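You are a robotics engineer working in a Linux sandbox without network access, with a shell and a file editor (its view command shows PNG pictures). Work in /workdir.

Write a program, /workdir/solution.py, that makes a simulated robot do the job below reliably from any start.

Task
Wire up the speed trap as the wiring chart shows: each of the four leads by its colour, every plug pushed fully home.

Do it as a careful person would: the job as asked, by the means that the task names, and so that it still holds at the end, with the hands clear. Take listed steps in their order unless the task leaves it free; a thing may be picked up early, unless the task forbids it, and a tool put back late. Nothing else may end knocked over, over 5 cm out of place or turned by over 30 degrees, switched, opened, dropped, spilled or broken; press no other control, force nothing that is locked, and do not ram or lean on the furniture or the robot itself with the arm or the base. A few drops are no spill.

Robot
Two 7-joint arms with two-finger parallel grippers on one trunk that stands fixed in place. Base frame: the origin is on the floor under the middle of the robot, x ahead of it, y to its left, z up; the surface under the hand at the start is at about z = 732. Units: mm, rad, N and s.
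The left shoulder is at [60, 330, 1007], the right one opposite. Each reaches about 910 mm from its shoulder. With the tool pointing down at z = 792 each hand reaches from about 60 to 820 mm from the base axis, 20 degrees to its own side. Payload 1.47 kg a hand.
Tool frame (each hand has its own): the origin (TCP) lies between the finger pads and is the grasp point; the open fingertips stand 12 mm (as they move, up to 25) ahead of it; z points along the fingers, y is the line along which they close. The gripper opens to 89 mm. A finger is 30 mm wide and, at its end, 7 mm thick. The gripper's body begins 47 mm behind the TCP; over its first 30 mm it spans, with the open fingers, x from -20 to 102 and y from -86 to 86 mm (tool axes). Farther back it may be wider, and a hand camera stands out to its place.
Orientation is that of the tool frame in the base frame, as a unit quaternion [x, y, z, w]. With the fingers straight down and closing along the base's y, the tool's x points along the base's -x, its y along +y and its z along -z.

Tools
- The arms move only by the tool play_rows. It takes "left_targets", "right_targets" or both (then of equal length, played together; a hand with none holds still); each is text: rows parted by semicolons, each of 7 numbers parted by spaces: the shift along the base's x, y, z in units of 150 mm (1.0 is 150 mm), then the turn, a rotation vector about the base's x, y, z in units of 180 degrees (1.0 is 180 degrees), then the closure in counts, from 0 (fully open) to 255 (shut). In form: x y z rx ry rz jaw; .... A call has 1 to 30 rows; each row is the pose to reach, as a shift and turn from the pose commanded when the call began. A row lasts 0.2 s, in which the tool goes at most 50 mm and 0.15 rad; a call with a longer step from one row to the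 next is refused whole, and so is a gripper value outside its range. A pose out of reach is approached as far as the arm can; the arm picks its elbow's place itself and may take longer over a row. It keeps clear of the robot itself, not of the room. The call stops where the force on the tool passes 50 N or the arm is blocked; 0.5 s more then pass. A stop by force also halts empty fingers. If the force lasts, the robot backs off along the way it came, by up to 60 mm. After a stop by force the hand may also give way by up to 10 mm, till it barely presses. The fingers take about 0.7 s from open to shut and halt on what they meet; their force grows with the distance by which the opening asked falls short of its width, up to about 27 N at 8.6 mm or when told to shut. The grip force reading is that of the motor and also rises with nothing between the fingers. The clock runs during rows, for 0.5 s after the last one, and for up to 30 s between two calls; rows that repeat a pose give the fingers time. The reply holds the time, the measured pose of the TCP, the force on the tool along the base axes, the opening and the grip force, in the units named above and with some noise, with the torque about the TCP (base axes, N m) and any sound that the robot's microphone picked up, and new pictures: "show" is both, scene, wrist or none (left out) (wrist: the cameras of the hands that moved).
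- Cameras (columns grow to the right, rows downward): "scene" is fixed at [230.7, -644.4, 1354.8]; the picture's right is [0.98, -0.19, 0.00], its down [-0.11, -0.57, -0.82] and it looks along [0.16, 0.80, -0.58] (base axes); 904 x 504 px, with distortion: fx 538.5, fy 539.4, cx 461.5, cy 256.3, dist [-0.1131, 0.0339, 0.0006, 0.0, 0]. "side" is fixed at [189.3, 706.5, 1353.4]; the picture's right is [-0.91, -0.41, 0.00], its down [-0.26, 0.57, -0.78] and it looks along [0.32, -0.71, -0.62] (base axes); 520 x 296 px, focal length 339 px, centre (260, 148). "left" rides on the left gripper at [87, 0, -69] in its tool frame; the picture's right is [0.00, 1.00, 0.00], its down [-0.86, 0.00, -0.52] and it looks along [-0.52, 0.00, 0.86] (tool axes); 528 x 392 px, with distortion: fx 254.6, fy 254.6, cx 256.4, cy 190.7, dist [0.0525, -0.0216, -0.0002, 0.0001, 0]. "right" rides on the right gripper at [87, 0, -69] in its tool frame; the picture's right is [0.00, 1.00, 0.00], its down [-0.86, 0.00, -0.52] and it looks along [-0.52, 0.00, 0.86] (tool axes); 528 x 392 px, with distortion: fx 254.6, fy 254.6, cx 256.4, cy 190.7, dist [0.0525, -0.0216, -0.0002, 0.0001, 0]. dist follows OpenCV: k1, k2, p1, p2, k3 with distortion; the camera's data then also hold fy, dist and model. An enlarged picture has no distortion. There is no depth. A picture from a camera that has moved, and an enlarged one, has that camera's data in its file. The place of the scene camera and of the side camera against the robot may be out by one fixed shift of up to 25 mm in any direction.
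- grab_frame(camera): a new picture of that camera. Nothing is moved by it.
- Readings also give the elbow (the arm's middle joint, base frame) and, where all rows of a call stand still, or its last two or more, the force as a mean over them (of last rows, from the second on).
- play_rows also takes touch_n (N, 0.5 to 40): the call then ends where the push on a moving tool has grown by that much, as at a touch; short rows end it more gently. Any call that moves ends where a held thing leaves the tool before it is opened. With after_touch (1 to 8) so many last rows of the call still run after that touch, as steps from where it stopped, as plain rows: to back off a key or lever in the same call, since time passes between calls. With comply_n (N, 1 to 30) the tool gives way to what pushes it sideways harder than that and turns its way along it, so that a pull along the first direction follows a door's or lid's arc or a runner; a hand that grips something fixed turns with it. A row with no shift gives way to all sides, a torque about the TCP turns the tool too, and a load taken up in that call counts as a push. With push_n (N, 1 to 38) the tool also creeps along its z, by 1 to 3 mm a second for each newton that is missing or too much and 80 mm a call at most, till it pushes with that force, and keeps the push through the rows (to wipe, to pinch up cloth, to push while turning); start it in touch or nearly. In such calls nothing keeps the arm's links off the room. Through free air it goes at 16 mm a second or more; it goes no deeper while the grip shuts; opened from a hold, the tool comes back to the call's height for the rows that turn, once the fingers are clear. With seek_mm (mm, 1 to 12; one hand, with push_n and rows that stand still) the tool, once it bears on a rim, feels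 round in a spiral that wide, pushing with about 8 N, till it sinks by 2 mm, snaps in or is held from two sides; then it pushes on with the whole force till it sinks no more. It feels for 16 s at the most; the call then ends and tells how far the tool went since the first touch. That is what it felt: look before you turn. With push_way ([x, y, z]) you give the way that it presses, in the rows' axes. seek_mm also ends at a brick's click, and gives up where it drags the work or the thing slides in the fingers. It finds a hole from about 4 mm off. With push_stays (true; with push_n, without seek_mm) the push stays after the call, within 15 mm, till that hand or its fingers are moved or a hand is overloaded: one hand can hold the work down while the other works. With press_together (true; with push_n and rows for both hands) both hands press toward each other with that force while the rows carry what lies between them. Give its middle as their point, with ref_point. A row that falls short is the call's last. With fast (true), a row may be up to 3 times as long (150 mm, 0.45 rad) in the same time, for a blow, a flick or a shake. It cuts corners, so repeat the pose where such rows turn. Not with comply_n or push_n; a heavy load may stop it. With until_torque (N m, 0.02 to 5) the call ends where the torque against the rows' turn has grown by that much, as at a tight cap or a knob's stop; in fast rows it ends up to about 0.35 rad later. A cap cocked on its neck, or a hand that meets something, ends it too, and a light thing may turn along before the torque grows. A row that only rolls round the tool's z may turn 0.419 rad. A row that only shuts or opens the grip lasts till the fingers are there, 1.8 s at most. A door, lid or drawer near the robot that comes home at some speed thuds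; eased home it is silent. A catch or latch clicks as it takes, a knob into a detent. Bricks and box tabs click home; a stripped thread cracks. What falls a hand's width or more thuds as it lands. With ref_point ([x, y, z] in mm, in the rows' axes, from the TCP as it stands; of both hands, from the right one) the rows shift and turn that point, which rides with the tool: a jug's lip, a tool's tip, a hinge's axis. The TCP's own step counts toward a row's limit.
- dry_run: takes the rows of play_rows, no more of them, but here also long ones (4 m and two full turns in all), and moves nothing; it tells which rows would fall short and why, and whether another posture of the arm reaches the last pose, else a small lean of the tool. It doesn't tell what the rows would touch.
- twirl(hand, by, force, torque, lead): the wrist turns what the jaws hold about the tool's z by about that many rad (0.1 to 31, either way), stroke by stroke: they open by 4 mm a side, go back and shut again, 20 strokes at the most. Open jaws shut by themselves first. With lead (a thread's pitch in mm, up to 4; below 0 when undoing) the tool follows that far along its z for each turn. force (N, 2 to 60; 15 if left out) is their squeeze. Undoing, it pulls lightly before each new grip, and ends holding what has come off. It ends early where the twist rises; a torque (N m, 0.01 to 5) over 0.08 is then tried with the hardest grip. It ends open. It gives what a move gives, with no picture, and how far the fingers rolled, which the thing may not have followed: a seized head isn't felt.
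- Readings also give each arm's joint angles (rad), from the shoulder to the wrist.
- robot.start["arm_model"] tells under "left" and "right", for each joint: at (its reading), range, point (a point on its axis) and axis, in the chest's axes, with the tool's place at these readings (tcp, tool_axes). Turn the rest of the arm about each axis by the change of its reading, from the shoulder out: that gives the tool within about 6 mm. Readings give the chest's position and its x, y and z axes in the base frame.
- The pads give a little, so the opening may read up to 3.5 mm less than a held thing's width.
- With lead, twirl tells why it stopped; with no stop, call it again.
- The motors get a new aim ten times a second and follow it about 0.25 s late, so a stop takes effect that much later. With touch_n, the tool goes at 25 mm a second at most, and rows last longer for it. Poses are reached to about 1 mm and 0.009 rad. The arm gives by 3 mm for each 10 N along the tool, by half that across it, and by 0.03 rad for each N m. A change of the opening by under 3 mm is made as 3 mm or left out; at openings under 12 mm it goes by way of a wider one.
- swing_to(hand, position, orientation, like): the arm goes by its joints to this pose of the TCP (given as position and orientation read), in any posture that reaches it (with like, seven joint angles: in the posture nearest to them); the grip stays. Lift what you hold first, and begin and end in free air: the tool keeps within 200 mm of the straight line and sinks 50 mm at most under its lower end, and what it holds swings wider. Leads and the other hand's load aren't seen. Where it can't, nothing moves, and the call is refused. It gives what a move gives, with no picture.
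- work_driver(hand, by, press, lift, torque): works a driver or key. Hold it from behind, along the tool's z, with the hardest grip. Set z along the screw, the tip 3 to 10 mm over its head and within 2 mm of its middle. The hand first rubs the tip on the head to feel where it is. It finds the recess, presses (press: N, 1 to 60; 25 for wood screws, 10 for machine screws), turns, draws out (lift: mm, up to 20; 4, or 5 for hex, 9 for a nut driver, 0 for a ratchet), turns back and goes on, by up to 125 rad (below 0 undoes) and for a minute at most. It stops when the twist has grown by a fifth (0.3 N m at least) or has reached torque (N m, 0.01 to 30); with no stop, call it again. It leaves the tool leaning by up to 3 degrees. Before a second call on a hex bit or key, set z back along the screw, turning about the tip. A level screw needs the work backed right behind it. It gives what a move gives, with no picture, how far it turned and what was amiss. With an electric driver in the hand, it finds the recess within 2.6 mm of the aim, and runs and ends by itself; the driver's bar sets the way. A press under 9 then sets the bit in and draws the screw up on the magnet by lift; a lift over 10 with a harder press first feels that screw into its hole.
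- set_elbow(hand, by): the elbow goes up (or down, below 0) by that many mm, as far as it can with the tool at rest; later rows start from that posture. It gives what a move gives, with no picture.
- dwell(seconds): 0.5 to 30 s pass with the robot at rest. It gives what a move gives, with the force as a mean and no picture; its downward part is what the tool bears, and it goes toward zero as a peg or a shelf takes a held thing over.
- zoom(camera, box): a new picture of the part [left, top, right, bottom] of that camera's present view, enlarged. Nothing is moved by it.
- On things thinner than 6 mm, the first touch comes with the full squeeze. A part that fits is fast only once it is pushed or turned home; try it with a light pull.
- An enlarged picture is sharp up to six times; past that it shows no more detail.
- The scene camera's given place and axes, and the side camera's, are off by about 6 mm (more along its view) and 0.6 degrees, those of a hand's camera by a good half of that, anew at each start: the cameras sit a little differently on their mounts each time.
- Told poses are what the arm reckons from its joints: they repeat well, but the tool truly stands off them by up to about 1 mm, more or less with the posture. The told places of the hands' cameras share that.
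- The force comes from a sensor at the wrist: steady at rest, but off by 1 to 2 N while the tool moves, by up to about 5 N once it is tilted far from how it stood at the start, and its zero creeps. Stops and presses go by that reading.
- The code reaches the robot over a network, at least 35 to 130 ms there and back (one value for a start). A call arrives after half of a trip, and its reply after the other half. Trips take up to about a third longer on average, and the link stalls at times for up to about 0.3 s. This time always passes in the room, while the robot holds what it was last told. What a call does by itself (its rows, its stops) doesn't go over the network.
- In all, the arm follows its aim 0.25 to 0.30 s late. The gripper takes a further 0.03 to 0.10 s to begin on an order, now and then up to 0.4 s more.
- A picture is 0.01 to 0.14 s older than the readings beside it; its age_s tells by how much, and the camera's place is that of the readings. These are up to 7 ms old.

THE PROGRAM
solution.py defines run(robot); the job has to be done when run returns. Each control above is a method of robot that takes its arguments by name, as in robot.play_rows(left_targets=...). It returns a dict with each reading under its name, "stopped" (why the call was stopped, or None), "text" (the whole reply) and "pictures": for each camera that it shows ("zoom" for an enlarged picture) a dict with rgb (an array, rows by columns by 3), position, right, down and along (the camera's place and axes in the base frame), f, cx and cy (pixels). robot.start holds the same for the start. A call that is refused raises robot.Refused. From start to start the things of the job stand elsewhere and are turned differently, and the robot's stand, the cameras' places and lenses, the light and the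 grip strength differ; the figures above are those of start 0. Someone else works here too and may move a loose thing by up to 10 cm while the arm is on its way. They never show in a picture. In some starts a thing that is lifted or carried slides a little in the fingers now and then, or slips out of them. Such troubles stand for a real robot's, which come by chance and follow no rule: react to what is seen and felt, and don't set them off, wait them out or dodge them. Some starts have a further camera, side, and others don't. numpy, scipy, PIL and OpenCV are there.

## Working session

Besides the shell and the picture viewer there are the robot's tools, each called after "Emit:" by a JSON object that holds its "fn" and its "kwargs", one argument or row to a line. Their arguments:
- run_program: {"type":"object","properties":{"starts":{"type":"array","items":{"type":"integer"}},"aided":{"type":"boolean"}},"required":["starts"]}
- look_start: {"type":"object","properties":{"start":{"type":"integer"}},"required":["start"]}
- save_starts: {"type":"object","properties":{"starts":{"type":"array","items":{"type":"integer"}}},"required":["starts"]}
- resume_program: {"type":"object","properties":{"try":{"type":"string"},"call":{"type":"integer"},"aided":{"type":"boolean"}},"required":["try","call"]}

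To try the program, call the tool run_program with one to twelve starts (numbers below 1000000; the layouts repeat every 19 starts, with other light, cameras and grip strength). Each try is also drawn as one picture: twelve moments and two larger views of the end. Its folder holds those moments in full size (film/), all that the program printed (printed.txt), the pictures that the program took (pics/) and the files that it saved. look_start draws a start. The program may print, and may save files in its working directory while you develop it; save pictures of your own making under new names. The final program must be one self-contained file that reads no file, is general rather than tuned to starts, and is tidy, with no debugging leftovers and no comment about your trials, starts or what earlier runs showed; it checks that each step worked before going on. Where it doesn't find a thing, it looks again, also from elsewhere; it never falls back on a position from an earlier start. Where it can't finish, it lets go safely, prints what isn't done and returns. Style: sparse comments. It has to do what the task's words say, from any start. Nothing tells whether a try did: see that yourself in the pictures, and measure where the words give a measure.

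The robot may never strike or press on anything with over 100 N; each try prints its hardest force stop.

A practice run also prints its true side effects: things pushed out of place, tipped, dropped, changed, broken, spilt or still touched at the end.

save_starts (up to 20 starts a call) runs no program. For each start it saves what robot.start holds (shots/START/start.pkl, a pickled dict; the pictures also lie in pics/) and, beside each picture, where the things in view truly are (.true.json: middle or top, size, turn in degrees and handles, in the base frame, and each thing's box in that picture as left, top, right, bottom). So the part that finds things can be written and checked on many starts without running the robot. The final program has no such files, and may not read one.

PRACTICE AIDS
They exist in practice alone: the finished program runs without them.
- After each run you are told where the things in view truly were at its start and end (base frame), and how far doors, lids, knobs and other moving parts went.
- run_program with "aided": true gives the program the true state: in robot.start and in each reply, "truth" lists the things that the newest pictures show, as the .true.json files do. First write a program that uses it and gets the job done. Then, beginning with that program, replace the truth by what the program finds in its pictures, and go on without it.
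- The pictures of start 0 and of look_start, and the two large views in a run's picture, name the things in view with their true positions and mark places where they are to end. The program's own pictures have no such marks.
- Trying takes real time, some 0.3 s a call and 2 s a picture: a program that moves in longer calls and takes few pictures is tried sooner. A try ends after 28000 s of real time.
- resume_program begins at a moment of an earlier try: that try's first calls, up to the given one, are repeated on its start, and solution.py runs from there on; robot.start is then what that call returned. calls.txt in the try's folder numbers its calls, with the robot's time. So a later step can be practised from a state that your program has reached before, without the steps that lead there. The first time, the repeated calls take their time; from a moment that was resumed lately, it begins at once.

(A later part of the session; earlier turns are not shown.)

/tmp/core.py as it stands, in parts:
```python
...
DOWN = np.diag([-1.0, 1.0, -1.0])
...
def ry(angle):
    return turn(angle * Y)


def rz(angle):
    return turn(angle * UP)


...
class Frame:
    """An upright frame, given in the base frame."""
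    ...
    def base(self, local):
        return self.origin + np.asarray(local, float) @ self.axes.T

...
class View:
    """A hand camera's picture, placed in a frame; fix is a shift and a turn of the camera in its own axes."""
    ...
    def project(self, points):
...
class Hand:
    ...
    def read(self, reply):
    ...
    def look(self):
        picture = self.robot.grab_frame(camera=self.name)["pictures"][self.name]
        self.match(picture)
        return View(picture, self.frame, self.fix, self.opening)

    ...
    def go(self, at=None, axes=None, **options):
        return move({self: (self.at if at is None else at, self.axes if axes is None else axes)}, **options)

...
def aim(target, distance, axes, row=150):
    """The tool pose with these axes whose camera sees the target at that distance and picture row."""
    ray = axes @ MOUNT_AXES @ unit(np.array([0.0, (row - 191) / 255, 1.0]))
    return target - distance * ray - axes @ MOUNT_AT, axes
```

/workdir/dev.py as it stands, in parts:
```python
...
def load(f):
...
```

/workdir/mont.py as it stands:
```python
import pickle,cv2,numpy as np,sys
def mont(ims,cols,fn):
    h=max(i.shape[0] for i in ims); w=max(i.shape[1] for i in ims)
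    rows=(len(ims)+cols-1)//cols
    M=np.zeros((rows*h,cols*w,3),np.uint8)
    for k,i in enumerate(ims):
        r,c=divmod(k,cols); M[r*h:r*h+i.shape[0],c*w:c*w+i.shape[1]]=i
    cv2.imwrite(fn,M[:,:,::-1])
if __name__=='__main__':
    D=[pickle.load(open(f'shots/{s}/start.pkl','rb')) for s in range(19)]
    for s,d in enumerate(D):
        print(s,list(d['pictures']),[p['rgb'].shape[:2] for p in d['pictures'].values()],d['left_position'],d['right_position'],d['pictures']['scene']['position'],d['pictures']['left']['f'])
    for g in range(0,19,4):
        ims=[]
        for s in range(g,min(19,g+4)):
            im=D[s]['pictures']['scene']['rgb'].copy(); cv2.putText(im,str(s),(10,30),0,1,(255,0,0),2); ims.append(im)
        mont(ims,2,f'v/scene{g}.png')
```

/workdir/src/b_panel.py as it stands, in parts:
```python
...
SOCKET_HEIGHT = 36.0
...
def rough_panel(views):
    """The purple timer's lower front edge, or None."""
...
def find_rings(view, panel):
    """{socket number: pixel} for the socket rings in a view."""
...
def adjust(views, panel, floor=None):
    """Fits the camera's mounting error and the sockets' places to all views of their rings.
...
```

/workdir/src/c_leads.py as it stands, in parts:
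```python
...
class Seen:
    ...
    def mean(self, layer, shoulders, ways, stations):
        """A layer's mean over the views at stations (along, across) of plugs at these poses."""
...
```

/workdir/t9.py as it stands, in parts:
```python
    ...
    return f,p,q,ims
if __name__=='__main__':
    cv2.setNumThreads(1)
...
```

Emit:
{"fn": "run_program", "kwargs": {
  "starts": [714892,100716,604342,949468,326138,46231,939,181653]
}}

```text
start 714892: the program ran to its end; ended at 1273 s after 705 calls; force stops 0; side effects: none; picture: runs/022_start714892/film.png
truly, at the start (base frame, mm): yellow lead middle [225.0, -1.0, 735.0]; yellow plug middle [223.0, 227.0, 738.0], turned 7.0 degrees; yellow plug middle [227.0, -229.0, 738.0], turned 22.0 degrees; blue lead middle [421.0, -55.0, 735.0]; blue plug middle [444.0, 180.0, 738.0], turned 1.0 degrees; blue plug middle [405.0, -291.0, 738.0], turned -1.0 degrees; red lead middle [397.0, -153.0, 738.0]; red plug middle [459.0, -11.0, 738.0], turned 160.0 degrees; red plug middle [339.0, -297.0, 738.0], turned -22.0 degrees; black lead middle [404.0, 52.0, 736.0]; black plug middle [364.0, 202.0, 738.0], turned 12.0 degrees; black plug middle [459.0, -95.0, 738.0], turned -147.0 degrees; new coil middle [360.0, -450.0, 755.0], turned -82.0 degrees
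truly, at the end (base frame, mm): yellow lead middle [351.0, -48.0, 752.0]; yellow plug middle [458.0, 72.0, 768.0], turned 90.0 degrees; yellow plug middle [458.0, -168.0, 768.0], turned 87.0 degrees; blue lead middle [353.0, -110.0, 747.0]; blue plug middle [458.0, 30.0, 768.0], turned -71.0 degrees; blue plug middle [458.0, -248.0, 768.0], turned -105.0 degrees; red lead middle [372.0, -55.0, 763.0]; red plug middle [456.0, -12.0, 768.0], turned 89.0 degrees; red plug middle [456.0, -93.0, 768.0], turned 90.0 degrees; black lead middle [372.0, 196.0, 751.0]; black plug middle [455.0, 230.0, 767.0], turned -19.0 degrees; black plug middle [456.0, 156.0, 768.0], turned -89.0 degrees; new coil middle [360.0, -450.0, 755.0], turned -82.0 degrees; scrap tray middle [500.0, -450.0, 746.0], turned -90.0 degrees; clamp nut middle [464.0, -670.0, 804.0], turned -90.0 degrees; clamp bridge middle [510.0, -670.0, 802.0], turned -90.0 degrees
Trying again: the plug isn't between the fingers.
Trying again: the plug isn't between the fingers.
Trying again: the plug isn't between the fingers.
Trying again: the plug isn't between the fingers.
All four leads are plugged in.

start 100716: the program ran to its end; ended at 51 s after 37 calls; force stops 0; side effects: none; picture: runs/022_start100716/film.png
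truly, at the start (base frame, mm): yellow lead middle [342.0, -181.0, 735.0]; yellow plug middle [332.0, 46.0, 738.0], turned 13.0 degrees; yellow plug middle [352.0, -409.0, 738.0], turned 150.0 degrees; blue lead middle [505.0, -207.0, 735.0]; blue plug middle [539.0, 26.0, 738.0], turned 12.0 degrees; blue plug middle [470.0, -440.0, 738.0], turned 4.0 degrees; red lead middle [507.0, -226.0, 737.0]; red plug middle [493.0, -71.0, 738.0], turned 6.0 degrees; red plug middle [507.0, -382.0, 738.0], turned 176.0 degrees; black lead middle [509.0, -51.0, 735.0]; black plug middle [538.0, 102.0, 738.0], turned 140.0 degrees; black plug middle [480.0, -204.0, 738.0], turned 107.0 degrees
truly, at the end (base frame, mm): yellow lead middle [342.0, -181.0, 735.0]; yellow plug middle [332.0, 46.0, 738.0], turned 13.0 degrees; yellow plug middle [352.0, -409.0, 738.0], turned 150.0 degrees; blue lead middle [505.0, -207.0, 735.0]; blue plug middle [539.0, 26.0, 738.0], turned 12.0 degrees; blue plug middle [470.0, -440.0, 738.0], turned 4.0 degrees; red lead middle [507.0, -226.0, 737.0]; red plug middle [493.0, -71.0, 738.0], turned 6.0 degrees; red plug middle [507.0, -382.0, 738.0], turned 176.0 degrees; black lead middle [509.0, -51.0, 735.0]; black plug middle [538.0, 102.0, 738.0], turned 140.0 degrees; black plug middle [480.0, -204.0, 738.0], turned 107.0 degrees; new coil middle [460.0, -550.0, 755.0], turned -82.0 degrees; scrap tray middle [600.0, -550.0, 746.0], turned -90.0 degrees
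Giving up: the right camera doesn't find the sockets.
Not done: the black plug isn't home in battery OUT.
Not done: the black plug isn't home in timer POWER.
Not done: the red plug isn't home in trap COIL.
Not done: the red plug isn't home in timer COIL.
Not done: the yellow plug isn't home in trap GATE A.
Not done: the blue plug isn't home in trap GATE B.
Not done: the blue plug isn't home in timer STOP.
Not done: the yellow plug isn't home in timer START.

start 604342: the program ran to its end; ended at 1011 s after 599 calls; force stops 0; side effects: none; picture: runs/022_start604342/film.png
truly, at the start (base frame, mm): yellow lead middle [364.0, -123.0, 735.0]; yellow plug middle [394.0, 99.0, 738.0], turned 176.0 degrees; yellow plug middle [331.0, -347.0, 738.0], turned -13.0 degrees; blue lead middle [365.0, -63.0, 735.0]; blue plug middle [316.0, 167.0, 738.0], turned 15.0 degrees; blue plug middle [415.0, -294.0, 738.0], turned 162.0 degrees; red lead middle [363.0, -94.0, 736.0]; red plug middle [444.0, 37.0, 738.0], turned 150.0 degrees; red plug middle [320.0, -239.0, 738.0], turned 0.0 degrees; black lead middle [413.0, 23.0, 736.0]; black plug middle [438.0, 177.0, 738.0], turned -10.0 degrees; black plug middle [403.0, -132.0, 738.0], turned 178.0 degrees; new coil middle [360.0, -450.0, 755.0], turned -82.0 degrees; scrap tray middle [500.0, -450.0, 746.0], turned -90.0 degrees; wiring chart middle [782.0, -14.0, 923.0], turned -89.0 degrees
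truly, at the end (base frame, mm): yellow lead middle [351.0, -56.0, 747.0]; yellow plug middle [458.0, 72.0, 768.0], turned -80.0 degrees; yellow plug middle [458.0, -168.0, 768.0], turned -92.0 degrees; blue lead middle [354.0, -99.0, 748.0]; blue plug middle [458.0, 30.0, 768.0], turned -90.0 degrees; blue plug middle [458.0, -248.0, 768.0], turned -97.0 degrees; red lead middle [373.0, -55.0, 755.0]; red plug middle [456.0, -12.0, 768.0], turned -91.0 degrees; red plug middle [456.0, -93.0, 768.0], turned -91.0 degrees; black lead middle [378.0, 168.0, 766.0]; black plug middle [456.0, 230.0, 768.0], turned -91.0 degrees; black plug middle [455.0, 156.0, 767.0], turned 71.0 degrees; new coil middle [360.0, -450.0, 755.0], turned -82.0 degrees; scrap tray middle [500.0, -450.0, 746.0], turned -90.0 degrees; clamp nut middle [464.0, -670.0, 804.0], turned -90.0 degrees; clamp bridge middle [510.0, -670.0, 802.0], turned -90.0 degrees
Trying again: the cable is caught.
All four leads are plugged in.

start 949468: the program ran to its end; ended at 1064 s after 626 calls; force stops 0; side effects: none; picture: runs/022_start949468/film.png
truly, at the start (base frame, mm): yellow lead middle [226.0, 54.0, 735.0]; yellow plug middle [222.0, 282.0, 738.0], turned 8.0 degrees; yellow plug middle [231.0, -174.0, 738.0], turned 20.0 degrees; blue lead middle [354.0, 22.0, 735.0]; blue plug middle [330.0, 257.0, 738.0], turned 11.0 degrees; blue plug middle [378.0, -213.0, 738.0], turned 12.0 degrees; red lead middle [324.0, 23.0, 735.0]; red plug middle [318.0, 178.0, 738.0], turned 177.0 degrees; red plug middle [331.0, -133.0, 738.0], turned 107.0 degrees; black lead middle [414.0, 101.0, 735.0]; black plug middle [434.0, 255.0, 738.0], turned 145.0 degrees; black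 plug middle [393.0, -54.0, 738.0], turned 19.0 degrees; new coil middle [360.0, -400.0, 755.0], turned -82.0 degrees
truly, at the end (base frame, mm): yellow lead middle [350.0, 0.0, 749.0]; yellow plug middle [458.0, 122.0, 768.0], turned -81.0 degrees; yellow plug middle [458.0, -118.0, 768.0], turned -100.0 degrees; blue lead middle [353.0, -59.0, 748.0]; blue plug middle [458.0, 80.0, 768.0], turned -82.0 degrees; blue plug middle [458.0, -198.0, 768.0], turned 169.0 degrees; red lead middle [372.0, 1.0, 755.0]; red plug middle [456.0, 38.0, 768.0], turned -91.0 degrees; red plug middle [456.0, -43.0, 768.0], turned -73.0 degrees; black lead middle [371.0, 236.0, 761.0]; black plug middle [456.0, 280.0, 768.0], turned 89.0 degrees; black plug middle [456.0, 206.0, 768.0], turned 90.0 degrees; new coil middle [360.0, -400.0, 755.0], turned -82.0 degrees; clamp nut middle [464.0, -620.0, 804.0], turned -90.0 degrees; scrap tray middle [500.0, -400.0, 746.0], turned -90.0 degrees; clamp bridge middle [510.0, -620.0, 802.0], turned -90.0 degrees
Trying again: the plug isn't between the fingers.
Trying again: the plug isn't between the fingers.
Trying again: the plug isn't between the fingers.
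Trying again: the plug isn't between the fingers.
All four leads are plugged in.

start 326138: the program ran to its end; ended at 1195 s after 665 calls; force stops 0; side effects: none; picture: runs/022_start326138/film.png
truly, at the start (base frame, mm): yellow lead middle [260.0, -110.0, 735.0]; yellow plug middle [262.0, 118.0, 738.0], turned 6.0 degrees; yellow plug middle [257.0, -338.0, 738.0], turned 18.0 degrees; blue lead middle [391.0, -88.0, 735.0]; blue plug middle [413.0, 147.0, 738.0], turned 163.0 degrees; blue plug middle [366.0, -323.0, 738.0], turned 6.0 degrees; red lead middle [402.0, -119.0, 737.0]; red plug middle [368.0, 33.0, 738.0], turned 12.0 degrees; red plug middle [427.0, -273.0, 738.0], turned -175.0 degrees; black lead middle [345.0, 4.0, 735.0]; black plug middle [309.0, 155.0, 738.0], turned -176.0 degrees; black plug middle [363.0, -150.0, 738.0], turned 8.0 degrees; new coil middle [360.0, -500.0, 755.0], turned -82.0 degrees; scrap tray middle [500.0, -500.0, 746.0], turned -90.0 degrees
truly, at the end (base frame, mm): yellow lead middle [352.0, -96.0, 752.0]; yellow plug middle [458.0, 22.0, 768.0], turned -90.0 degrees; yellow plug middle [458.0, -218.0, 768.0], turned -90.0 degrees; blue lead middle [355.0, -161.0, 747.0]; blue plug middle [458.0, -20.0, 768.0], turned -87.0 degrees; blue plug middle [458.0, -298.0, 768.0], turned -94.0 degrees; red lead middle [373.0, -98.0, 753.0]; red plug middle [456.0, -62.0, 768.0], turned -94.0 degrees; red plug middle [456.0, -143.0, 768.0], turned -88.0 degrees; black lead middle [372.0, 148.0, 755.0]; black plug middle [455.0, 180.0, 768.0], turned 100.0 degrees; black plug middle [456.0, 106.0, 769.0], turned -86.0 degrees; new coil middle [360.0, -500.0, 755.0], turned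 -82.0 degrees; scrap tray middle [500.0, -500.0, 746.0], turned -90.0 degrees; clamp nut middle [464.0, -720.0, 804.0], turned -90.0 degrees; clamp bridge middle [510.0, -720.0, 802.0], turned -90.0 degrees
Trying again: the plug isn't between the fingers.
Trying again: the plug isn't between the fingers.
Trying again: the plug isn't between the fingers.
Trying again: the plug isn't between the fingers.
All four leads are plugged in.

start 46231: the program ran to its end; ended at 1224 s after 708 calls; force stops 0; side effects: none; picture: runs/022_start46231/film.png
truly, at the start (base frame, mm): yellow lead middle [235.0, 2.0, 735.0]; yellow plug middle [244.0, 229.0, 738.0], turned 4.0 degrees; yellow plug middle [226.0, -226.0, 738.0], turned 17.0 degrees; blue lead middle [325.0, -62.0, 735.0]; blue plug middle [281.0, 169.0, 738.0], turned 27.0 degrees; blue plug middle [372.0, -293.0, 738.0], turned 8.0 degrees; red lead middle [353.0, -50.0, 736.0]; red plug middle [346.0, 102.0, 738.0], turned 18.0 degrees; red plug middle [327.0, -202.0, 738.0], turned 176.0 degrees; black lead middle [405.0, 51.0, 735.0]; black plug middle [387.0, 206.0, 738.0], turned 159.0 degrees; black plug middle [423.0, -103.0, 738.0], turned 33.0 degrees; new coil middle [360.0, -400.0, 755.0], turned -82.0 degrees
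truly, at the end (base frame, mm): yellow lead middle [351.0, 1.0, 752.0]; yellow plug middle [458.0, -118.0, 768.0], turned 89.0 degrees; blue lead middle [353.0, -61.0, 748.0]; blue plug middle [458.0, 80.0, 768.0], turned -89.0 degrees; blue plug middle [458.0, -198.0, 768.0], turned 93.0 degrees; red lead middle [372.0, 0.0, 755.0]; red plug middle [456.0, 38.0, 768.0], turned -90.0 degrees; red plug middle [456.0, -43.0, 769.0], turned -88.0 degrees; black lead middle [373.0, 249.0, 754.0]; black plug middle [456.0, 280.0, 768.0], turned -102.0 degrees; black plug middle [456.0, 206.0, 768.0], turned -87.0 degrees; new coil middle [360.0, -400.0, 755.0], turned -82.0 degrees; clamp nut middle [464.0, -620.0, 804.0], turned -90.0 degrees; scrap tray middle [500.0, -400.0, 746.0], turned -90.0 degrees; clamp bridge middle [510.0, -620.0, 802.0], turned -90.0 degrees; burnt coil middle [510.0, -620.0, 765.0], turned -90.0 degrees
Trying again: the plug isn't between the fingers.
Trying again: the plug isn't between the fingers.
Trying again: the plug isn't between the fingers.
Trying again: the plug isn't between the fingers.
Trying again: the cable is caught.
All four leads are plugged in.

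start 939: the program ran to its end; ended at 1106 s after 642 calls; force stops 0; side effects: none; picture: runs/022_start939/film.png
truly, at the start (base frame, mm): yellow lead middle [284.0, 12.0, 735.0]; yellow plug middle [298.0, 240.0, 738.0], turned 3.0 degrees; yellow plug middle [271.0, -216.0, 738.0], turned 16.0 degrees; blue lead middle [390.0, 54.0, 735.0]; blue plug middle [351.0, 287.0, 738.0], turned 15.0 degrees; blue plug middle [429.0, -179.0, 738.0], turned 180.0 degrees; red lead middle [335.0, 50.0, 735.0]; red plug middle [323.0, 204.0, 738.0], turned -167.0 degrees; red plug middle [316.0, -103.0, 738.0], turned -7.0 degrees; black lead middle [488.0, 99.0, 735.0]; black plug middle [480.0, 255.0, 738.0], turned 156.0 degrees; black plug middle [495.0, -57.0, 738.0], turned 29.0 degrees
truly, at the end (base frame, mm): yellow lead middle [400.0, 1.0, 748.0]; yellow plug middle [508.0, 122.0, 767.0], turned -79.0 degrees; yellow plug middle [508.0, -118.0, 768.0], turned -92.0 degrees; blue lead middle [403.0, -59.0, 748.0]; blue plug middle [508.0, 80.0, 768.0], turned -89.0 degrees; blue plug middle [508.0, -198.0, 768.0], turned -91.0 degrees; red lead middle [423.0, 2.0, 753.0]; red plug middle [506.0, 38.0, 768.0], turned -91.0 degrees; red plug middle [506.0, -43.0, 768.0], turned -52.0 degrees; black lead middle [421.0, 243.0, 758.0]; black plug middle [506.0, 280.0, 768.0], turned -91.0 degrees; black plug middle [506.0, 206.0, 769.0], turned -83.0 degrees; new coil middle [410.0, -400.0, 755.0], turned -82.0 degrees; clamp nut middle [514.0, -620.0, 804.0], turned -90.0 degrees; scrap tray middle [550.0, -400.0, 746.0], turned -90.0 degrees; clamp bridge middle [560.0, -620.0, 802.0], turned -90.0 degrees
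Trying again: the plug isn't between the fingers.
Trying again: the plug isn't between the fingers.
Trying again: the plug isn't between the fingers.
Trying again: the plug isn't between the fingers.
Trying again: the plug didn't go home.
All four leads are plugged in.

start 181653: the program ran to its end; ended at 1190 s after 671 calls; force stops 0; side effects: none; picture: runs/022_start181653/film.png
truly, at the start (base frame, mm): yellow lead middle [232.0, 18.0, 735.0]; yellow plug middle [230.0, 246.0, 738.0], turned 7.0 degrees; yellow plug middle [234.0, -210.0, 738.0], turned 20.0 degrees; blue lead middle [400.0, -139.0, 735.0]; blue plug middle [395.0, 96.0, 738.0], turned 12.0 degrees; blue plug middle [402.0, -374.0, 738.0], turned 11.0 degrees; red lead middle [389.0, 25.0, 736.0]; red plug middle [342.0, 173.0, 738.0], turned 14.0 degrees; red plug middle [431.0, -124.0, 738.0], turned -174.0 degrees; black lead middle [358.0, 98.0, 738.0]; black plug middle [326.0, 250.0, 738.0], turned -170.0 degrees; black plug middle [362.0, -57.0, 738.0], turned 1.0 degrees; wiring chart middle [784.0, -10.0, 923.0], turned -90.0 degrees
truly, at the end (base frame, mm): yellow lead middle [351.0, -48.0, 751.0]; yellow plug middle [458.0, 72.0, 768.0], turned 92.0 degrees; yellow plug middle [458.0, -168.0, 768.0], turned -41.0 degrees; blue lead middle [354.0, -112.0, 747.0]; blue plug middle [458.0, 30.0, 768.0], turned -64.0 degrees; blue plug middle [458.0, -248.0, 768.0], turned 92.0 degrees; red lead middle [372.0, -58.0, 764.0]; red plug middle [456.0, -12.0, 768.0], turned 87.0 degrees; red plug middle [456.0, -93.0, 768.0], turned 90.0 degrees; black lead middle [370.0, 194.0, 760.0]; black plug middle [455.0, 230.0, 768.0], turned 91.0 degrees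; black plug middle [456.0, 156.0, 768.0], turned -80.0 degrees; new coil middle [360.0, -450.0, 755.0], turned -82.0 degrees; scrap tray middle [500.0, -450.0, 746.0], turned -90.0 degrees; clamp nut middle [464.0, -670.0, 804.0], turned -90.0 degrees; clamp bridge middle [510.0, -670.0, 802.0], turned -90.0 degrees
Trying again: the plug isn't between the fingers.
Trying again: the plug isn't between the fingers.
Trying again: the plug isn't between the fingers.
Trying again: the plug isn't between the fingers.
All four leads are plugged in.
```

```bash
cd /workdir && cut -c1-210 runs/022_start100716/log.txt | grep -v "^    " ; grep "^    r" runs/022_start100716/log.txt | cut -c1-110 | tail -11; ls runs/022_start100716/pics | tr '\n' ' '; cat dev.py | head -40; python3 - <<'EOF'
import cv2,glob,numpy as np
fs=sorted(glob.glob('/workdir/runs/022_start100716/pics/*right.png'))[-10:]
ims=[cv2.resize(cv2.imread(f),None,fx=.75,fy=.75,interpolation=cv2.INTER_AREA) for f in fs[:8]]
cv2.imwrite('/workdir/v/a.png',np.vstack([np.hstack(ims[:4]),np.hstack(ims[4:8])]))
EOF
```

```text
adjust 38 [5 6 6 6 6 5 3 1] [ 2.41  0.49 -2.47 -0.39  0.13 -0.39  1.36  0.41  0.62  0.02] 0.11011594783666953
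adjust 38 [1 2 5 5 5 6 6 5 3] [ 0.7   6.39 -6.39 -0.79  0.36 -0.83  2.48  1.53  7.51 -0.29] 0.6447066427985659
adjust 65 [ 2  3  7  8  9 10 10  9  7] [-1.26  6.3  -3.74 -0.09  0.62 -0.4   3.75 -0.13  4.63 -0.85] 0.9895391253588685
    r [ 488.7 -198.7  886.9] off [-0.1 -0.7 -0.5] 0.003 w 88.7 0.1 F [0.2 1.2 0.4] j7 -1.895  t 23.0 
    r [ 503.7 -268.7  853.4] off [ 0.2 -0.1  1.2] 0.006 w 88.7 0.0 F [0.6 1.8 0.3] j7 -0.393  t 24.9 
    r [ 526.3 -102.3  872.9] off [ 0.2  1.  -0.7] 0.006 w 88.7 0.0 F [1.4 0.6 0. ] j7 -1.283  t 27.1 
    r [505.3 -58.7 875.8] off [-0.3 -1.2  0. ] 0.006 w 88.7 0.0 F [0.3 1.1 0.2] j7 -1.562  t 29.1 
    r [ 548.4 -198.7  910.2] off [-0.3  0.2  0.1] 0.004 w 88.7 0.0 F [ 0.1  0.5 -0.1] j7 -2.782  t 31.1 
    r [ 522.9 -258.4  872.9] off [ 0.7  0.2 -0.4] 0.007 w 88.7 0.1 F [-0.3  1.4  0.2] j7 -2.496  t 34.3 
    r [ 495.5 -258.7  846.4] off [-0.4  0.3  0.1] 0.004 w 88.7 0.0 F [0.7 1.4 0. ] j7 -1.119  t 37.1 
    r [ 498.8 -116.9  846.4] off [ 0.5  0.2 -0.2] 0.006 w 88.7 0.1 F [1.7 1.6 0.3] j7 -0.862  t 39.0 
    r [ 431.2 -226.7  866.2] off [-0.7 -0.1 -0. ] 0.005 w 88.7 0.0 F [ 0.2  2.  -0.2] j7 -1.335  t 41.0 
    r [515.1 -81.9 859.5] off [-0.2 -0.7 -0.2] 0.005 w 88.7 0.0 F [0.7 1.2 0.1] j7 -1.079  t 42.9 
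    r [ 320. -440. 1020.] off [0.1 0.6 1.1] 0.004 w 88.7 0.1 F [ 0.2  0.2 -0.1] j7 -2.187  t 47.0 
000_left.json 000_left.png 000_right.json 000_right.png 000_scene.json 000_scene.png 000_side.json 000_side.png 005_left.json 005_left.png 007_left.json 007_left.png 009_left.json 009_left.png 012_left.json 012_left.png 014_left.json 014_left.png 016_left.json 016_left.png 020_right.json 020_right.png 022_right.json 022_right.png 025_right.json 025_right.png 027_right.json 027_right.png 029_right.json 029_right.png 032_right.json 032_right.png 034_right.json 034_right.png 036_right.json 036_right.png 039_right.json 039_right.png 041_right.json 041_right.png import glob,pickle,sys,time
for f in sorted(glob.glob('/workdir/src/[a-z]_*.py')): exec(compile(open(f).read(),f,'exec'))
from mont import mont
def dbg(*a): pass
def dbg_save(*a,**k): pass
def load(f):
    d=pickle.load(open(glob.glob(f)[0],'rb'))
    if 'views' in d:
        out=[]
        for w in d['views']:
            if isinstance(w,dict): v=View.__new__(View); v.__dict__.update(w)
            else:
                P=Frame(*d['panel']); v=View(w[0],P); v.at=P.local(w[1]); v.axes=P.axes.T@w[2]
            out.append(v)
        d['views']=out
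    if 'plug' in d: d['plug']=Plug(**d['plug'])
    return d
MID=np.array([-140,-150,0])
RGB={'black':(255,255,255),'red':(255,0,255),'blue':(0,255,255),'yellow':(0,255,0)}
def draw_plug(im,view,p,col=None):
    pts,n=p.outline(view.at)
    for u in view.project(pts): cv2.circle(im,(int(round(u[0]*8)),int(round(u[1]*8))),8,col or RGB[p.colour],-1,shift=3)
    cv2.circle(im,tuple(int(round(x)) for x in view.project(p.point(PIN[p.colour]))),2,(255,128,0),-1)
def scoreim(sc):
    return (np.clip(np.nan_to_num(sc[...,:4])@np.array([[.8,.8,.8],[.8,0,0],[0,.2,1],[.7,.6,0]]),0,1)*255).astype(np.uint8)
def top(views,z=4,mm=1.3):
    Xs,Ys=np.meshgrid(np.arange(10,-290,-mm),np.arange(240,-530,-mm),indexing='ij'); pts=np.stack([Xs,Ys,0*Xs+z],-1)
    a,b=(v.sample(v.rgb,pts) for v in views[4:6])
    return np.where((Ys>-150)[...,None],a,b)
def toppx(p,mm=1.3): return int((240-p[1])/mm),int((10-p[0])/mm)
def leads_of(d):
    seen=Seen(d['views'],MID); V=seen.volume(); home=d.get('home',set())
    return seen,V,{c:find_lead(seen,V[...,k],c,[Plug(c,[0,SOCKETS[s],36],X,1.) for s in WIRING[c] if s in home]) for k,c in enumerate(COLOURS)}
```

View /workdir/v/a.png

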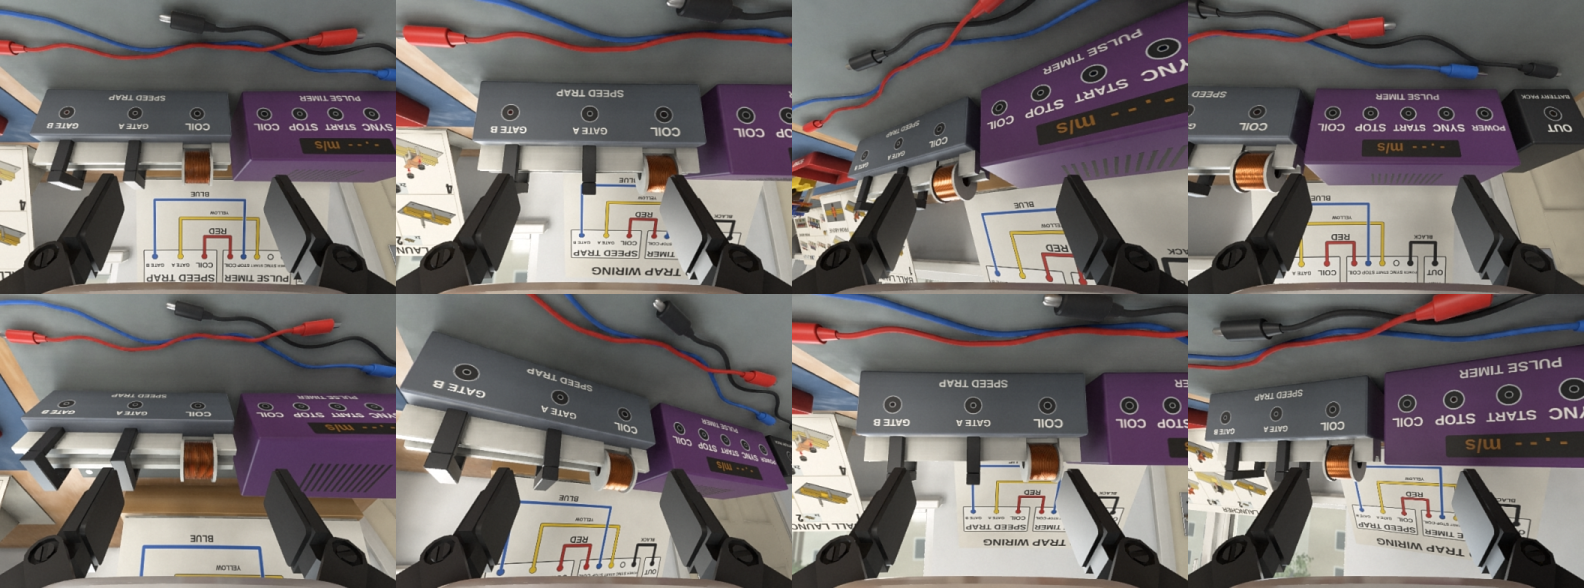

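```bash
cd /workdir && cat > t10.py <<'EOF'
exec(open('dev.py').read())
import json
from PIL import Image
def pic(f):
    d=json.load(open(f[:-4]+'.json')); d['rgb']=np.array(Image.open(f).convert('RGB')); return d
def calib_pics(run,name):
    fs=sorted(glob.glob(f'{run}/pics/*_{name}.png'))
    return [pic(f) for f in fs]
if __name__=='__main__':
    run,name=sys.argv[1:3]
    L,Rr=calib_pics(run,'left'),calib_pics(run,'right')
    rough=rough_panel([View(L[0]),View(Rr[0])]); print(vars(rough))
    P=(L if name=='left' else Rr)[1:]
    print({k:v for k,v in P[0].items() if k!='rgb'}); print({k:v for k,v in Rr[0].items() if k in('f','fy','cx','cy','dist')})
    src=open('src/b_panel.py').read().replace('> 0.6:','> 60:'); exec(src)
    fix,fr,so=adjust([View(p) for p in P],rough)
    for p in P:
        v=View(p,fix=fix); r=find_rings(View(p),rough)
        print(p.get('age_s'),{n:np.round(v.project(so[n])-uv,1).tolist() for n,uv in sorted(r.items())})
EOF
python3 t10.py runs/022_start100716 right; cat runs/0*/log.txt | grep ^adjust | awk '{print $NF}' | sort -n | awk '{a[NR]=$1} END{print NR,a[int(NR*.5)],a[int(NR*.9)],a[int(NR*.97)],a[NR-4],a[NR-3],a[NR-2],a[NR-1],a[NR]}'
```

```text
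{'origin': array([569.44903845, -28.71140362, 732.        ]), 'yaw': np.float64(0.0), 'axes': array([[1., 0., 0.],
       [0., 1., 0.],
       [0., 0., 1.]])}
{'position': [377.7, -199.2, 895.1], 'right': [0.0022, 1.0, 0.0032], 'down': [0.4161, -0.0038, 0.9093], 'along': [0.9093, -0.0007, -0.4161], 'f': 254.6, 'cx': 256.4, 'cy': 190.7, 'fy': 254.6, 'dist': [0.0525, -0.0216, -0.0002, 0.0001, 0], 'model': 'radial', 'age_s': 0.024}
{'f': 254.6, 'cx': 256.4, 'cy': 190.7, 'fy': 254.6, 'dist': [0.0525, -0.0216, -0.0002, 0.0001, 0]}
0.024 {2: [-0.3, -1.4], 3: [-0.3, -1.5], 4: [-0.5, -1.4], 5: [-0.5, -1.4], 6: [-0.5, -1.3], 7: [-0.7, -1.6], 8: [-1.3, -1.8]}
0.053 {5: [-0.3, -4.3], 6: [-0.6, -4.1], 7: [-1.2, -4.2], 8: [-2.7, -4.3]}
0.026 {2: [0.9, 0.1], 3: [0.7, -0.2], 4: [0.5, 0.0], 5: [0.3, 0.1], 6: [0.2, -0.0], 7: [-0.2, -0.1]}
0.052 {0: [-0.9, -0.1], 1: [-0.5, -0.5], 2: [-0.5, -0.5], 3: [-0.6, -0.6], 4: [-0.9, -0.6], 5: [-1.2, -0.6], 6: [-1.6, -0.6]}
0.054 {2: [-2.9, 0.0], 3: [-2.9, -0.2], 4: [-2.8, -0.1], 5: [-2.7, -0.2], 6: [-2.7, -0.4], 7: [-3.1, -0.7]}
0.049 {1: [-0.6, 1.0], 2: [-0.3, 1.1], 3: [-0.3, 0.9], 4: [-0.4, 0.9], 5: [-0.3, 0.9], 6: [-0.2, 1.0], 7: [-0.2, 0.7], 8: [-0.8, 0.3]}
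0.036 {4: [1.0, -0.3], 5: [1.1, -0.2], 6: [1.2, -0.1], 7: [1.3, -0.2], 8: [1.0, -0.3]}
0.038 {3: [0.2, 1.3], 4: [0.3, 1.1], 5: [0.6, 1.1], 6: [1.0, 0.7], 7: [1.0, 0.4], 8: [0.8, 0.2]}
0.03 {0: [0.4, 0.0], 1: [1.0, -0.1], 2: [1.0, 0.0], 3: [1.0, -0.0], 4: [0.9, -0.0], 5: [0.9, 0.2], 6: [1.2, 0.2], 7: [1.4, 0.4], 8: [1.6, 0.5]}
0.043 {2: [1.1, 1.8], 3: [1.0, 1.3], 4: [0.8, 1.2], 5: [0.7, 1.1], 6: [0.6, 0.8], 7: [0.4, 0.5], 8: [-0.3, 0.4]}
293 0.1031436536169974 0.2072700584256866 0.32524246988904976 0.4997875661741765 0.6447066427985659 0.9895391253588685 3.000e-02 8.000e-02
```

```bash
cd /workdir && grep -H ^adjust runs/0*/log.txt | awk '$NF+0>0.24 && $NF !~ /e/ {print $1,$NF}' | sed 's/log.txt:adjust//' | tr '\n' ';'; echo; for r in 021_start318456 019_start35 015_start16; do python3 t10.py runs/$r right 2>/dev/null | sed -n 5,10p | cut -c1-150; grep "^    r" runs/$r/log.txt | cut -c1-110 | sed -n 2,7p; done
```

```text
runs/008_start14/ 0.3]];runs/008_start14/ 0.3]];runs/015_start6/ 0.24821729405394824;runs/015_start9/ 0.4997875661741765;runs/015_start9/ 0.4886016469707593;runs/019_start29/ 0.24077092727720917;runs/019_start30/ 0.2534286195478189;runs/019_start31/ 0.27091776245260063;runs/019_start31/ 0.2613050099673741;runs/019_start35/ 0.32524246988904976;runs/019_start35/ 0.35896217789148316;runs/021_start580170/ 0.32031032902764517;runs/021_start580170/ 0.32908192705735645;runs/021_start921689/ 0.24710583123728122;runs/021_start924036/ 0.3148348892782381;runs/021_start924036/ 0.4033356280168192;runs/022_start100716/ 0.6447066427985659;runs/022_start100716/ 0.9895391253588685;
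{'f': 254.6, 'cx': 256.4, 'cy': 190.7, 'fy': 254.6, 'dist': [0.0525, -0.0216, -0.0002, 0.0001, 0]}
0.034 {2: [0.2, 0.1], 3: [0.3, 0.2], 4: [0.3, 0.2], 5: [0.2, 0.1], 6: [0.2, 0.2], 7: [0.2, 0.1], 8: [0.2, 0.1]}
0.03 {5: [-0.1, 0.3], 6: [-0.0, 0.2], 7: [0.0, 0.3], 8: [0.1, 0.3]}
0.026 {2: [-0.2, -0.6], 3: [-0.2, -0.3], 4: [-0.2, -0.2], 5: [-0.2, -0.1], 6: [-0.1, -0.1]}
0.049 {0: [0.3, 0.1], 1: [0.3, 0.3], 2: [0.1, 0.2], 3: [0.1, 0.2], 4: [0.0, 0.1], 5: [0.0, 0.1], 6: [-0.0, -0.0]}
0.053 {2: [-0.2, 0.1], 3: [-0.1, 0.0], 4: [-0.0, 0.1], 5: [0.0, 0.1], 6: [-0.0, 0.1]}
    r [ 488.8 -197.3  886.9] off [ 0.6  0.5 -0.5] 0.004 w 88.9 0.1 F [-1.7  1.3  0.3] j7 -1.88  t 22.5 
    r [ 503.9 -267.3  853.4] off [-0.6 -0.6 -0.1] 0.006 w 88.9 0.0 F [-1.7  1.2  0.4] j7 -0.37  t 24.5 
    r [ 526.5 -100.8  872.9] off [0.4 0.5 0.2] 0.003 w 88.9 0.1 F [-1.6  1.2  0.6] j7 -1.293  t 26.7 
    r [505.5 -57.3 875.8] off [-0.4 -0.6  0.4] 0.001 w 88.9 0.2 F [-1.6  1.   0.2] j7 -1.553  t 28.8 
    r [ 548.6 -197.3  910.2] off [-0.2  0.6 -0.9] 0.009 w 88.9 0.1 F [-0.5  0.3  0.1] j7 -2.765  t 30.8 
    r [ 523.  -257.   872.9] off [ 0.3 -0.5  1.1] 0.005 w 88.9 0.1 F [-1.2  0.6  0.1] j7 -2.473  t 34.0 
{'f': 254.6, 'cx': 256.4, 'cy': 190.7, 'fy': 254.6, 'dist': [0.0525, -0.0216, -0.0002, 0.0001, 0]}
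0.042 {2: [0.2, 0.9], 3: [0.1, 0.7], 4: [0.2, 0.8], 5: [0.2, 0.5], 6: [0.2, 0.6], 7: [0.2, 0.4], 8: [0.2, 0.5]}
0.02 {5: [-0.2, 0.3], 6: [-0.2, 0.2], 7: [-0.1, 0.2], 8: [-0.1, 0.1]}
0.035 {2: [0.2, -0.6], 3: [-0.2, -0.5], 4: [-0.2, -0.3], 5: [-0.2, -0.4], 6: [-0.4, -0.3]}
0.023 {0: [0.2, 0.0], 1: [0.1, 0.0], 2: [0.0, 0.2], 3: [-0.1, 0.1], 4: [0.0, 0.2], 5: [-0.1, -0.1], 6: [-0.1, -0.0]}
0.044 {3: [0.2, 0.2], 5: [0.2, 0.3], 6: [0.2, 0.3]}
    r [ 489.7 -196.6  886.9] off [ 0.3  0.2 -0.3] 0.003 w 88.9 0.0 F [-0.2 -0.2  0.1] j7 -1.874  t 23.5 
    r [ 504.8 -266.6  853.4] off [-0.4 -0.8  0.7] 0.006 w 88.9 0.0 F [-0.2 -0.2  0. ] j7 -0.4  t 25.4 
    r [ 527.4 -100.1  872.9] off [ 0.   0.8 -0.2] 0.003 w 88.9 0.1 F [-0.2 -0.3  0.1] j7 -1.311  t 27.6 
    r [506.4 -56.6 875.8] off [-0.4 -0.7  0.1] 0.002 w 88.9 0.1 F [-0.1 -0.3  0.1] j7 -1.557  t 29.6 
    r [ 549.5 -196.6  910.2] off [ 1.   0.3 -0.2] 0.006 w 88.9 0.1 F [-0.1 -0.1  0. ] j7 -2.784  t 31.5 
    r [ 523.9 -256.3  872.9] off [-0.5 -0.2  0.1] 0.007 w 88.9 0.0 F [ 0.1 -0.1 -0.1] j7 -2.515  t 34.9 
{'f': 254.6, 'cx': 256.4, 'cy': 190.7, 'fy': 254.6, 'dist': [0.0525, -0.0216, -0.0002, 0.0001, 0]}
0.052 {2: [0.1, 0.2], 3: [0.2, 0.2], 4: [0.2, 0.1], 5: [0.2, 0.1], 6: [0.3, 0.1], 7: [0.4, -0.0], 8: [0.2, 0.1]}
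0.024 {5: [-0.1, 0.2], 6: [-0.0, 0.2], 7: [0.0, 0.2], 8: [-0.1, 0.2]}
0.039 {2: [0.1, -0.3], 3: [0.1, -0.3], 4: [0.1, -0.2], 5: [0.1, -0.2], 6: [0.0, -0.2]}
0.05 {0: [-0.1, 0.0], 1: [-0.1, 0.1], 2: [-0.1, 0.1], 3: [-0.1, 0.0], 4: [-0.1, 0.1], 5: [-0.1, 0.0], 6: [-0.1, 0.0]}
0.029 {2: [-0.1, 0.0], 3: [-0.1, 0.1], 4: [-0.2, 0.0], 5: [-0.2, 0.0], 6: [-0.3, 0.1], 7: [-0.4, 0.0]}
    r [ 487.1 -194.5  886.9] off [ 0.1 -0.6  0.5] 0.002 w 88.8 0.1 F [ 0.44 -0.12  0.04] j7 -1.892  t 21.1 
    r [ 502.2 -264.5  853.4] off [ 0.2 -0.2 -0.2] 0.006 w 88.8 0.1 F [ 0.25 -1.16  0.11] j7 -0.382  t 22.9 
    r [524.7 -98.1 872.9] off [-0.6  0.4 -0.4] 0.005 w 88.8 0.0 F [ 0.41 -0.09  0.18] j7 -1.278  t 25.1 
    r [503.8 -54.5 875.8] off [-0.   0.1  0.7] 0.004 w 88.8 0.0 F [ 0.1 -0.3  0.3] j7 -1.539  t 26.9 
    r [ 546.9 -194.5  910.2] off [ 0.2  0.2 -0.3] 0.005 w 88.8 0.0 F [ 0.05 -0.55  0.03] j7 -2.766  t 28.8 
    r [ 521.3 -254.2  872.9] off [ 0.6 -0.4 -0. ] 0.002 w 88.8 0.0 F [ 0.07 -0.5   0.32] j7 -2.482  t 32.0 
```

```bash
cd /workdir && sed -n 14,21p runs/022_start100716/calls.txt && cat src/a_core.py src/b_panel.py | grep -v "#DBG" > /tmp/core.py && cat > probe3.py <<'EOF'

import pickle
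def run(robot):
    class H(Hand):
        def __init__(self, robot, name):
            self.robot, self.name = robot, name
            self.jaw = 0; self.side = -1
            self.frame = Frame(); self.fix = np.zeros(6); self.offsets = []
            self.bias = np.zeros(3); self.zero = np.zeros(3)
            self.read(robot.start)
    hand = H(robot, "right")
    panel = Frame([569.45, -28.7, 732])
    s = -1; middle = -170
    looks = [(0, 230, 0, 0.6), (70 * s, 190, 0, 0.8), (-70 * s, 200, 0.55 * s, 0.55), (-140 * s, 210, 0, 0.6),
             (0, 230, 0, 0.15), (40 * s, 200, -0.4 * s, 0.55)]
    spare = [(-60, 190, 0, 0.9), (60, 190, 0.3 * s, 0.9), (0, 260, -0.2 * s, 0.9), (-100 * s, 190, 0.3 * s, 0.7)]
    out = []
    for along, distance, yaw, tilt in looks + spare:
        hand.go(*aim(panel.base([0, middle + along, SOCKET_HEIGHT]), distance, rz(panel.yaw + yaw) @ ry(-tilt) @ DOWN), hold=2, opening=89)
        a = hand.look().picture; ja = hand.joints
        hand.read(robot.dwell(seconds=1.5))
        b = hand.look().picture
        out.append((a, ja, b, hand.joints))
        print(np.round(ja, 2), np.round(hand.joints - ja, 3))
    pickle.dump((out, robot.start.get("arm_model")), open("calib.pkl", "wb"))
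EOF
cat /tmp/core.py probe3.py > solution.py
```

```text
14 16.9 s grab_frame
15 20.3 s play_rows
16 23.0 s play_rows
17 23.1 s grab_frame
18 24.9 s play_rows
19 25.0 s grab_frame
20 27.1 s play_rows
21 27.2 s grab_frame
```

Emit:
{"fn": "resume_program", "kwargs": {
  "try": "022_start100716",
  "call": 15
}}

```text
start 100716: the program ran to its end; ended at 64 s after 40 calls; force stops 0; side effects: none; picture: runs/023_start100716/film.png
truly, at the start (base frame, mm): yellow lead middle [342.0, -181.0, 735.0]; yellow plug middle [332.0, 46.0, 738.0], turned 13.0 degrees; yellow plug middle [352.0, -409.0, 738.0], turned 150.0 degrees; blue lead middle [505.0, -207.0, 735.0]; blue plug middle [539.0, 26.0, 738.0], turned 12.0 degrees; blue plug middle [470.0, -440.0, 738.0], turned 4.0 degrees; red lead middle [507.0, -226.0, 737.0]; red plug middle [493.0, -71.0, 738.0], turned 6.0 degrees; red plug middle [507.0, -382.0, 738.0], turned 176.0 degrees; black lead middle [509.0, -51.0, 735.0]; black plug middle [538.0, 102.0, 738.0], turned 140.0 degrees; black plug middle [480.0, -204.0, 738.0], turned 107.0 degrees
truly, at the end (base frame, mm): yellow lead middle [342.0, -181.0, 735.0]; yellow plug middle [332.0, 46.0, 738.0], turned 13.0 degrees; yellow plug middle [352.0, -409.0, 738.0], turned 150.0 degrees; blue lead middle [505.0, -207.0, 735.0]; blue plug middle [539.0, 26.0, 738.0], turned 12.0 degrees; blue plug middle [470.0, -440.0, 738.0], turned 4.0 degrees; red lead middle [507.0, -226.0, 737.0]; red plug middle [493.0, -71.0, 738.0], turned 6.0 degrees; red plug middle [507.0, -382.0, 738.0], turned 176.0 degrees; black lead middle [509.0, -51.0, 735.0]; black plug middle [538.0, 102.0, 738.0], turned 140.0 degrees; black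 plug middle [480.0, -204.0, 738.0], turned 107.0 degrees; wiring chart middle [884.0, -110.0, 923.0], turned -90.0 degrees
[ 0.06 -0.15  0.15  2.65 -1.06  0.11 -1.9 ] [ 0.     0.     0.    -0.002  0.     0.     0.002]
[-0.13 -0.02  0.24  2.51 -2.68  0.16 -0.39] [0. 0. 0. 0. 0. 0. 0.]
[ 0.12  0.21  0.5   2.18 -0.95  0.78 -1.28] [ 0.     0.     0.     0.    -0.002 -0.002  0.   ]
[ 0.08  0.13  0.51  2.33 -1.14  0.41 -1.57] [0.    0.    0.    0.    0.    0.002 0.   ]
[-0.2   0.09  0.49  2.16 -0.12  0.75 -2.79] [ 0.     0.     0.     0.     0.    -0.002  0.002]
[-1.57  0.56  1.54  2.53 -1.28  0.28 -2.52] [ 0.     0.     0.    -0.002  0.002  0.002  0.   ]
[-1.58  0.66  1.63  2.72 -2.43  0.7  -1.1 ] [ 0.     0.    -0.002  0.     0.002  0.     0.   ]
[-0.63  0.61  1.4   2.45 -1.86  1.24 -0.84] [ 0.     0.     0.     0.     0.    -0.001  0.   ]
[-1.87  0.82  1.85  2.9  -2.41  0.6  -1.33] [0.    0.    0.    0.    0.    0.002 0.002]
[-0.57  0.59  1.35  2.27 -1.59  1.07 -1.09] [-0.001  0.     0.     0.001  0.     0.     0.   ]
```

```bash
cd /workdir && cat > t11.py <<'EOF'
exec(open('dev.py').read())
out,_=pickle.load(open('runs/023_start100716/calib.pkl','rb'))
model=pickle.load(open(sorted(glob.glob('shots/*/start.pkl'))[0],'rb'))['arm_model']['right']
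rough=Frame([569.45,-28.7,732])
src=open('src/b_panel.py').read().replace('> 0.6:','> 60:'); exec(src)
def dbg(*a): print(*a)
for k in (0,2):
    P=[o[k] for o in out]
    fix,fr,so=adjust([View(p) for p in P],rough)
    for p in P:
        v=View(p,fix=fix); r=find_rings(View(p),rough)
        e=np.array([v.project(so[n])-uv for n,uv in r.items()]); print(len(e),np.round(e.mean(0),1),end=' ')
    print()
print(model if not isinstance(model,dict) else {k:(v if k!='joints' else v[:1]) for k,v in model.items()})
EOF
python3 t11.py | cut -c1-700
```

```text
adjust 65 [ 2  3  7  8  9 10 10  9  7] [-1.7   6.33 -3.83 -0.11  0.64 -0.47  3.77 -0.56  4.53 -0.77] 0.8100774792405833
7 [-0.8 -1.3] 4 [-1.3 -4.4] 6 [ 0.4 -0.2] 7 [-0.9 -0.3] 6 [-2.8 -0.1] 8 [-0.1  0.9] 5 [ 1. -0.] 6 [0.7 0.5] 9 [0.5 0.1] 7 [0.6 1. ] 
adjust 65 [ 2  3  7  8  9 10 10  9  7] [-1.75  6.38 -3.78 -0.05  0.63 -0.46  3.78 -0.61  4.41 -0.8 ] 0.7912820589510768
7 [-0.7 -1.4] 4 [-1.1 -4.5] 6 [ 0.3 -0.1] 7 [-0.8 -0.3] 6 [-2.9 -0.2] 8 [-0.1  0.9] 5 [ 1.1 -0.1] 6 [0.7 0.5] 9 [0.5 0.1] 7 [0.7 0.9] 
{'at': [0.7559, -0.233, -0.08674, 1.88408, -0.01955, 1.48877, -2.46755], 'range': [[-3.05433, 3.05433], [-2.02458, 2.05949], [-3.05433, 3.05433], [-0.05236, 3.15905], [-3.05433, 3.05433], [-1.65806, 3.10669], [-3.05433, 3.05433]], 'point': [[60.0, -330.0, 0.0], [60.0, -330.0, 0.0], [10.8, -376.4, 285.1], [50.9, -344.8, 297.2], [323.7, -129.3, 346.6], [323.7, -129.3, 346.6], [383.1, -81.8, 249.7]], 'axis': [[0.0, 0.0, 1.0], [-0.686, 0.7276, 0.0], [-0.168, -0.1584, 0.973], [-0.6221, 0.7827, 0.02], [0.7792, 0.6215, -0.081], [-0.6235, 0.7818, 0.0005], [0.0004, 0.001, -1.0]], 'slides': [False, False, False, False, False, False, False], 'tcp': [383.2, -81.6, 99.9], 'tool_axes': [[-1.0, 0.0009, -0.
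```

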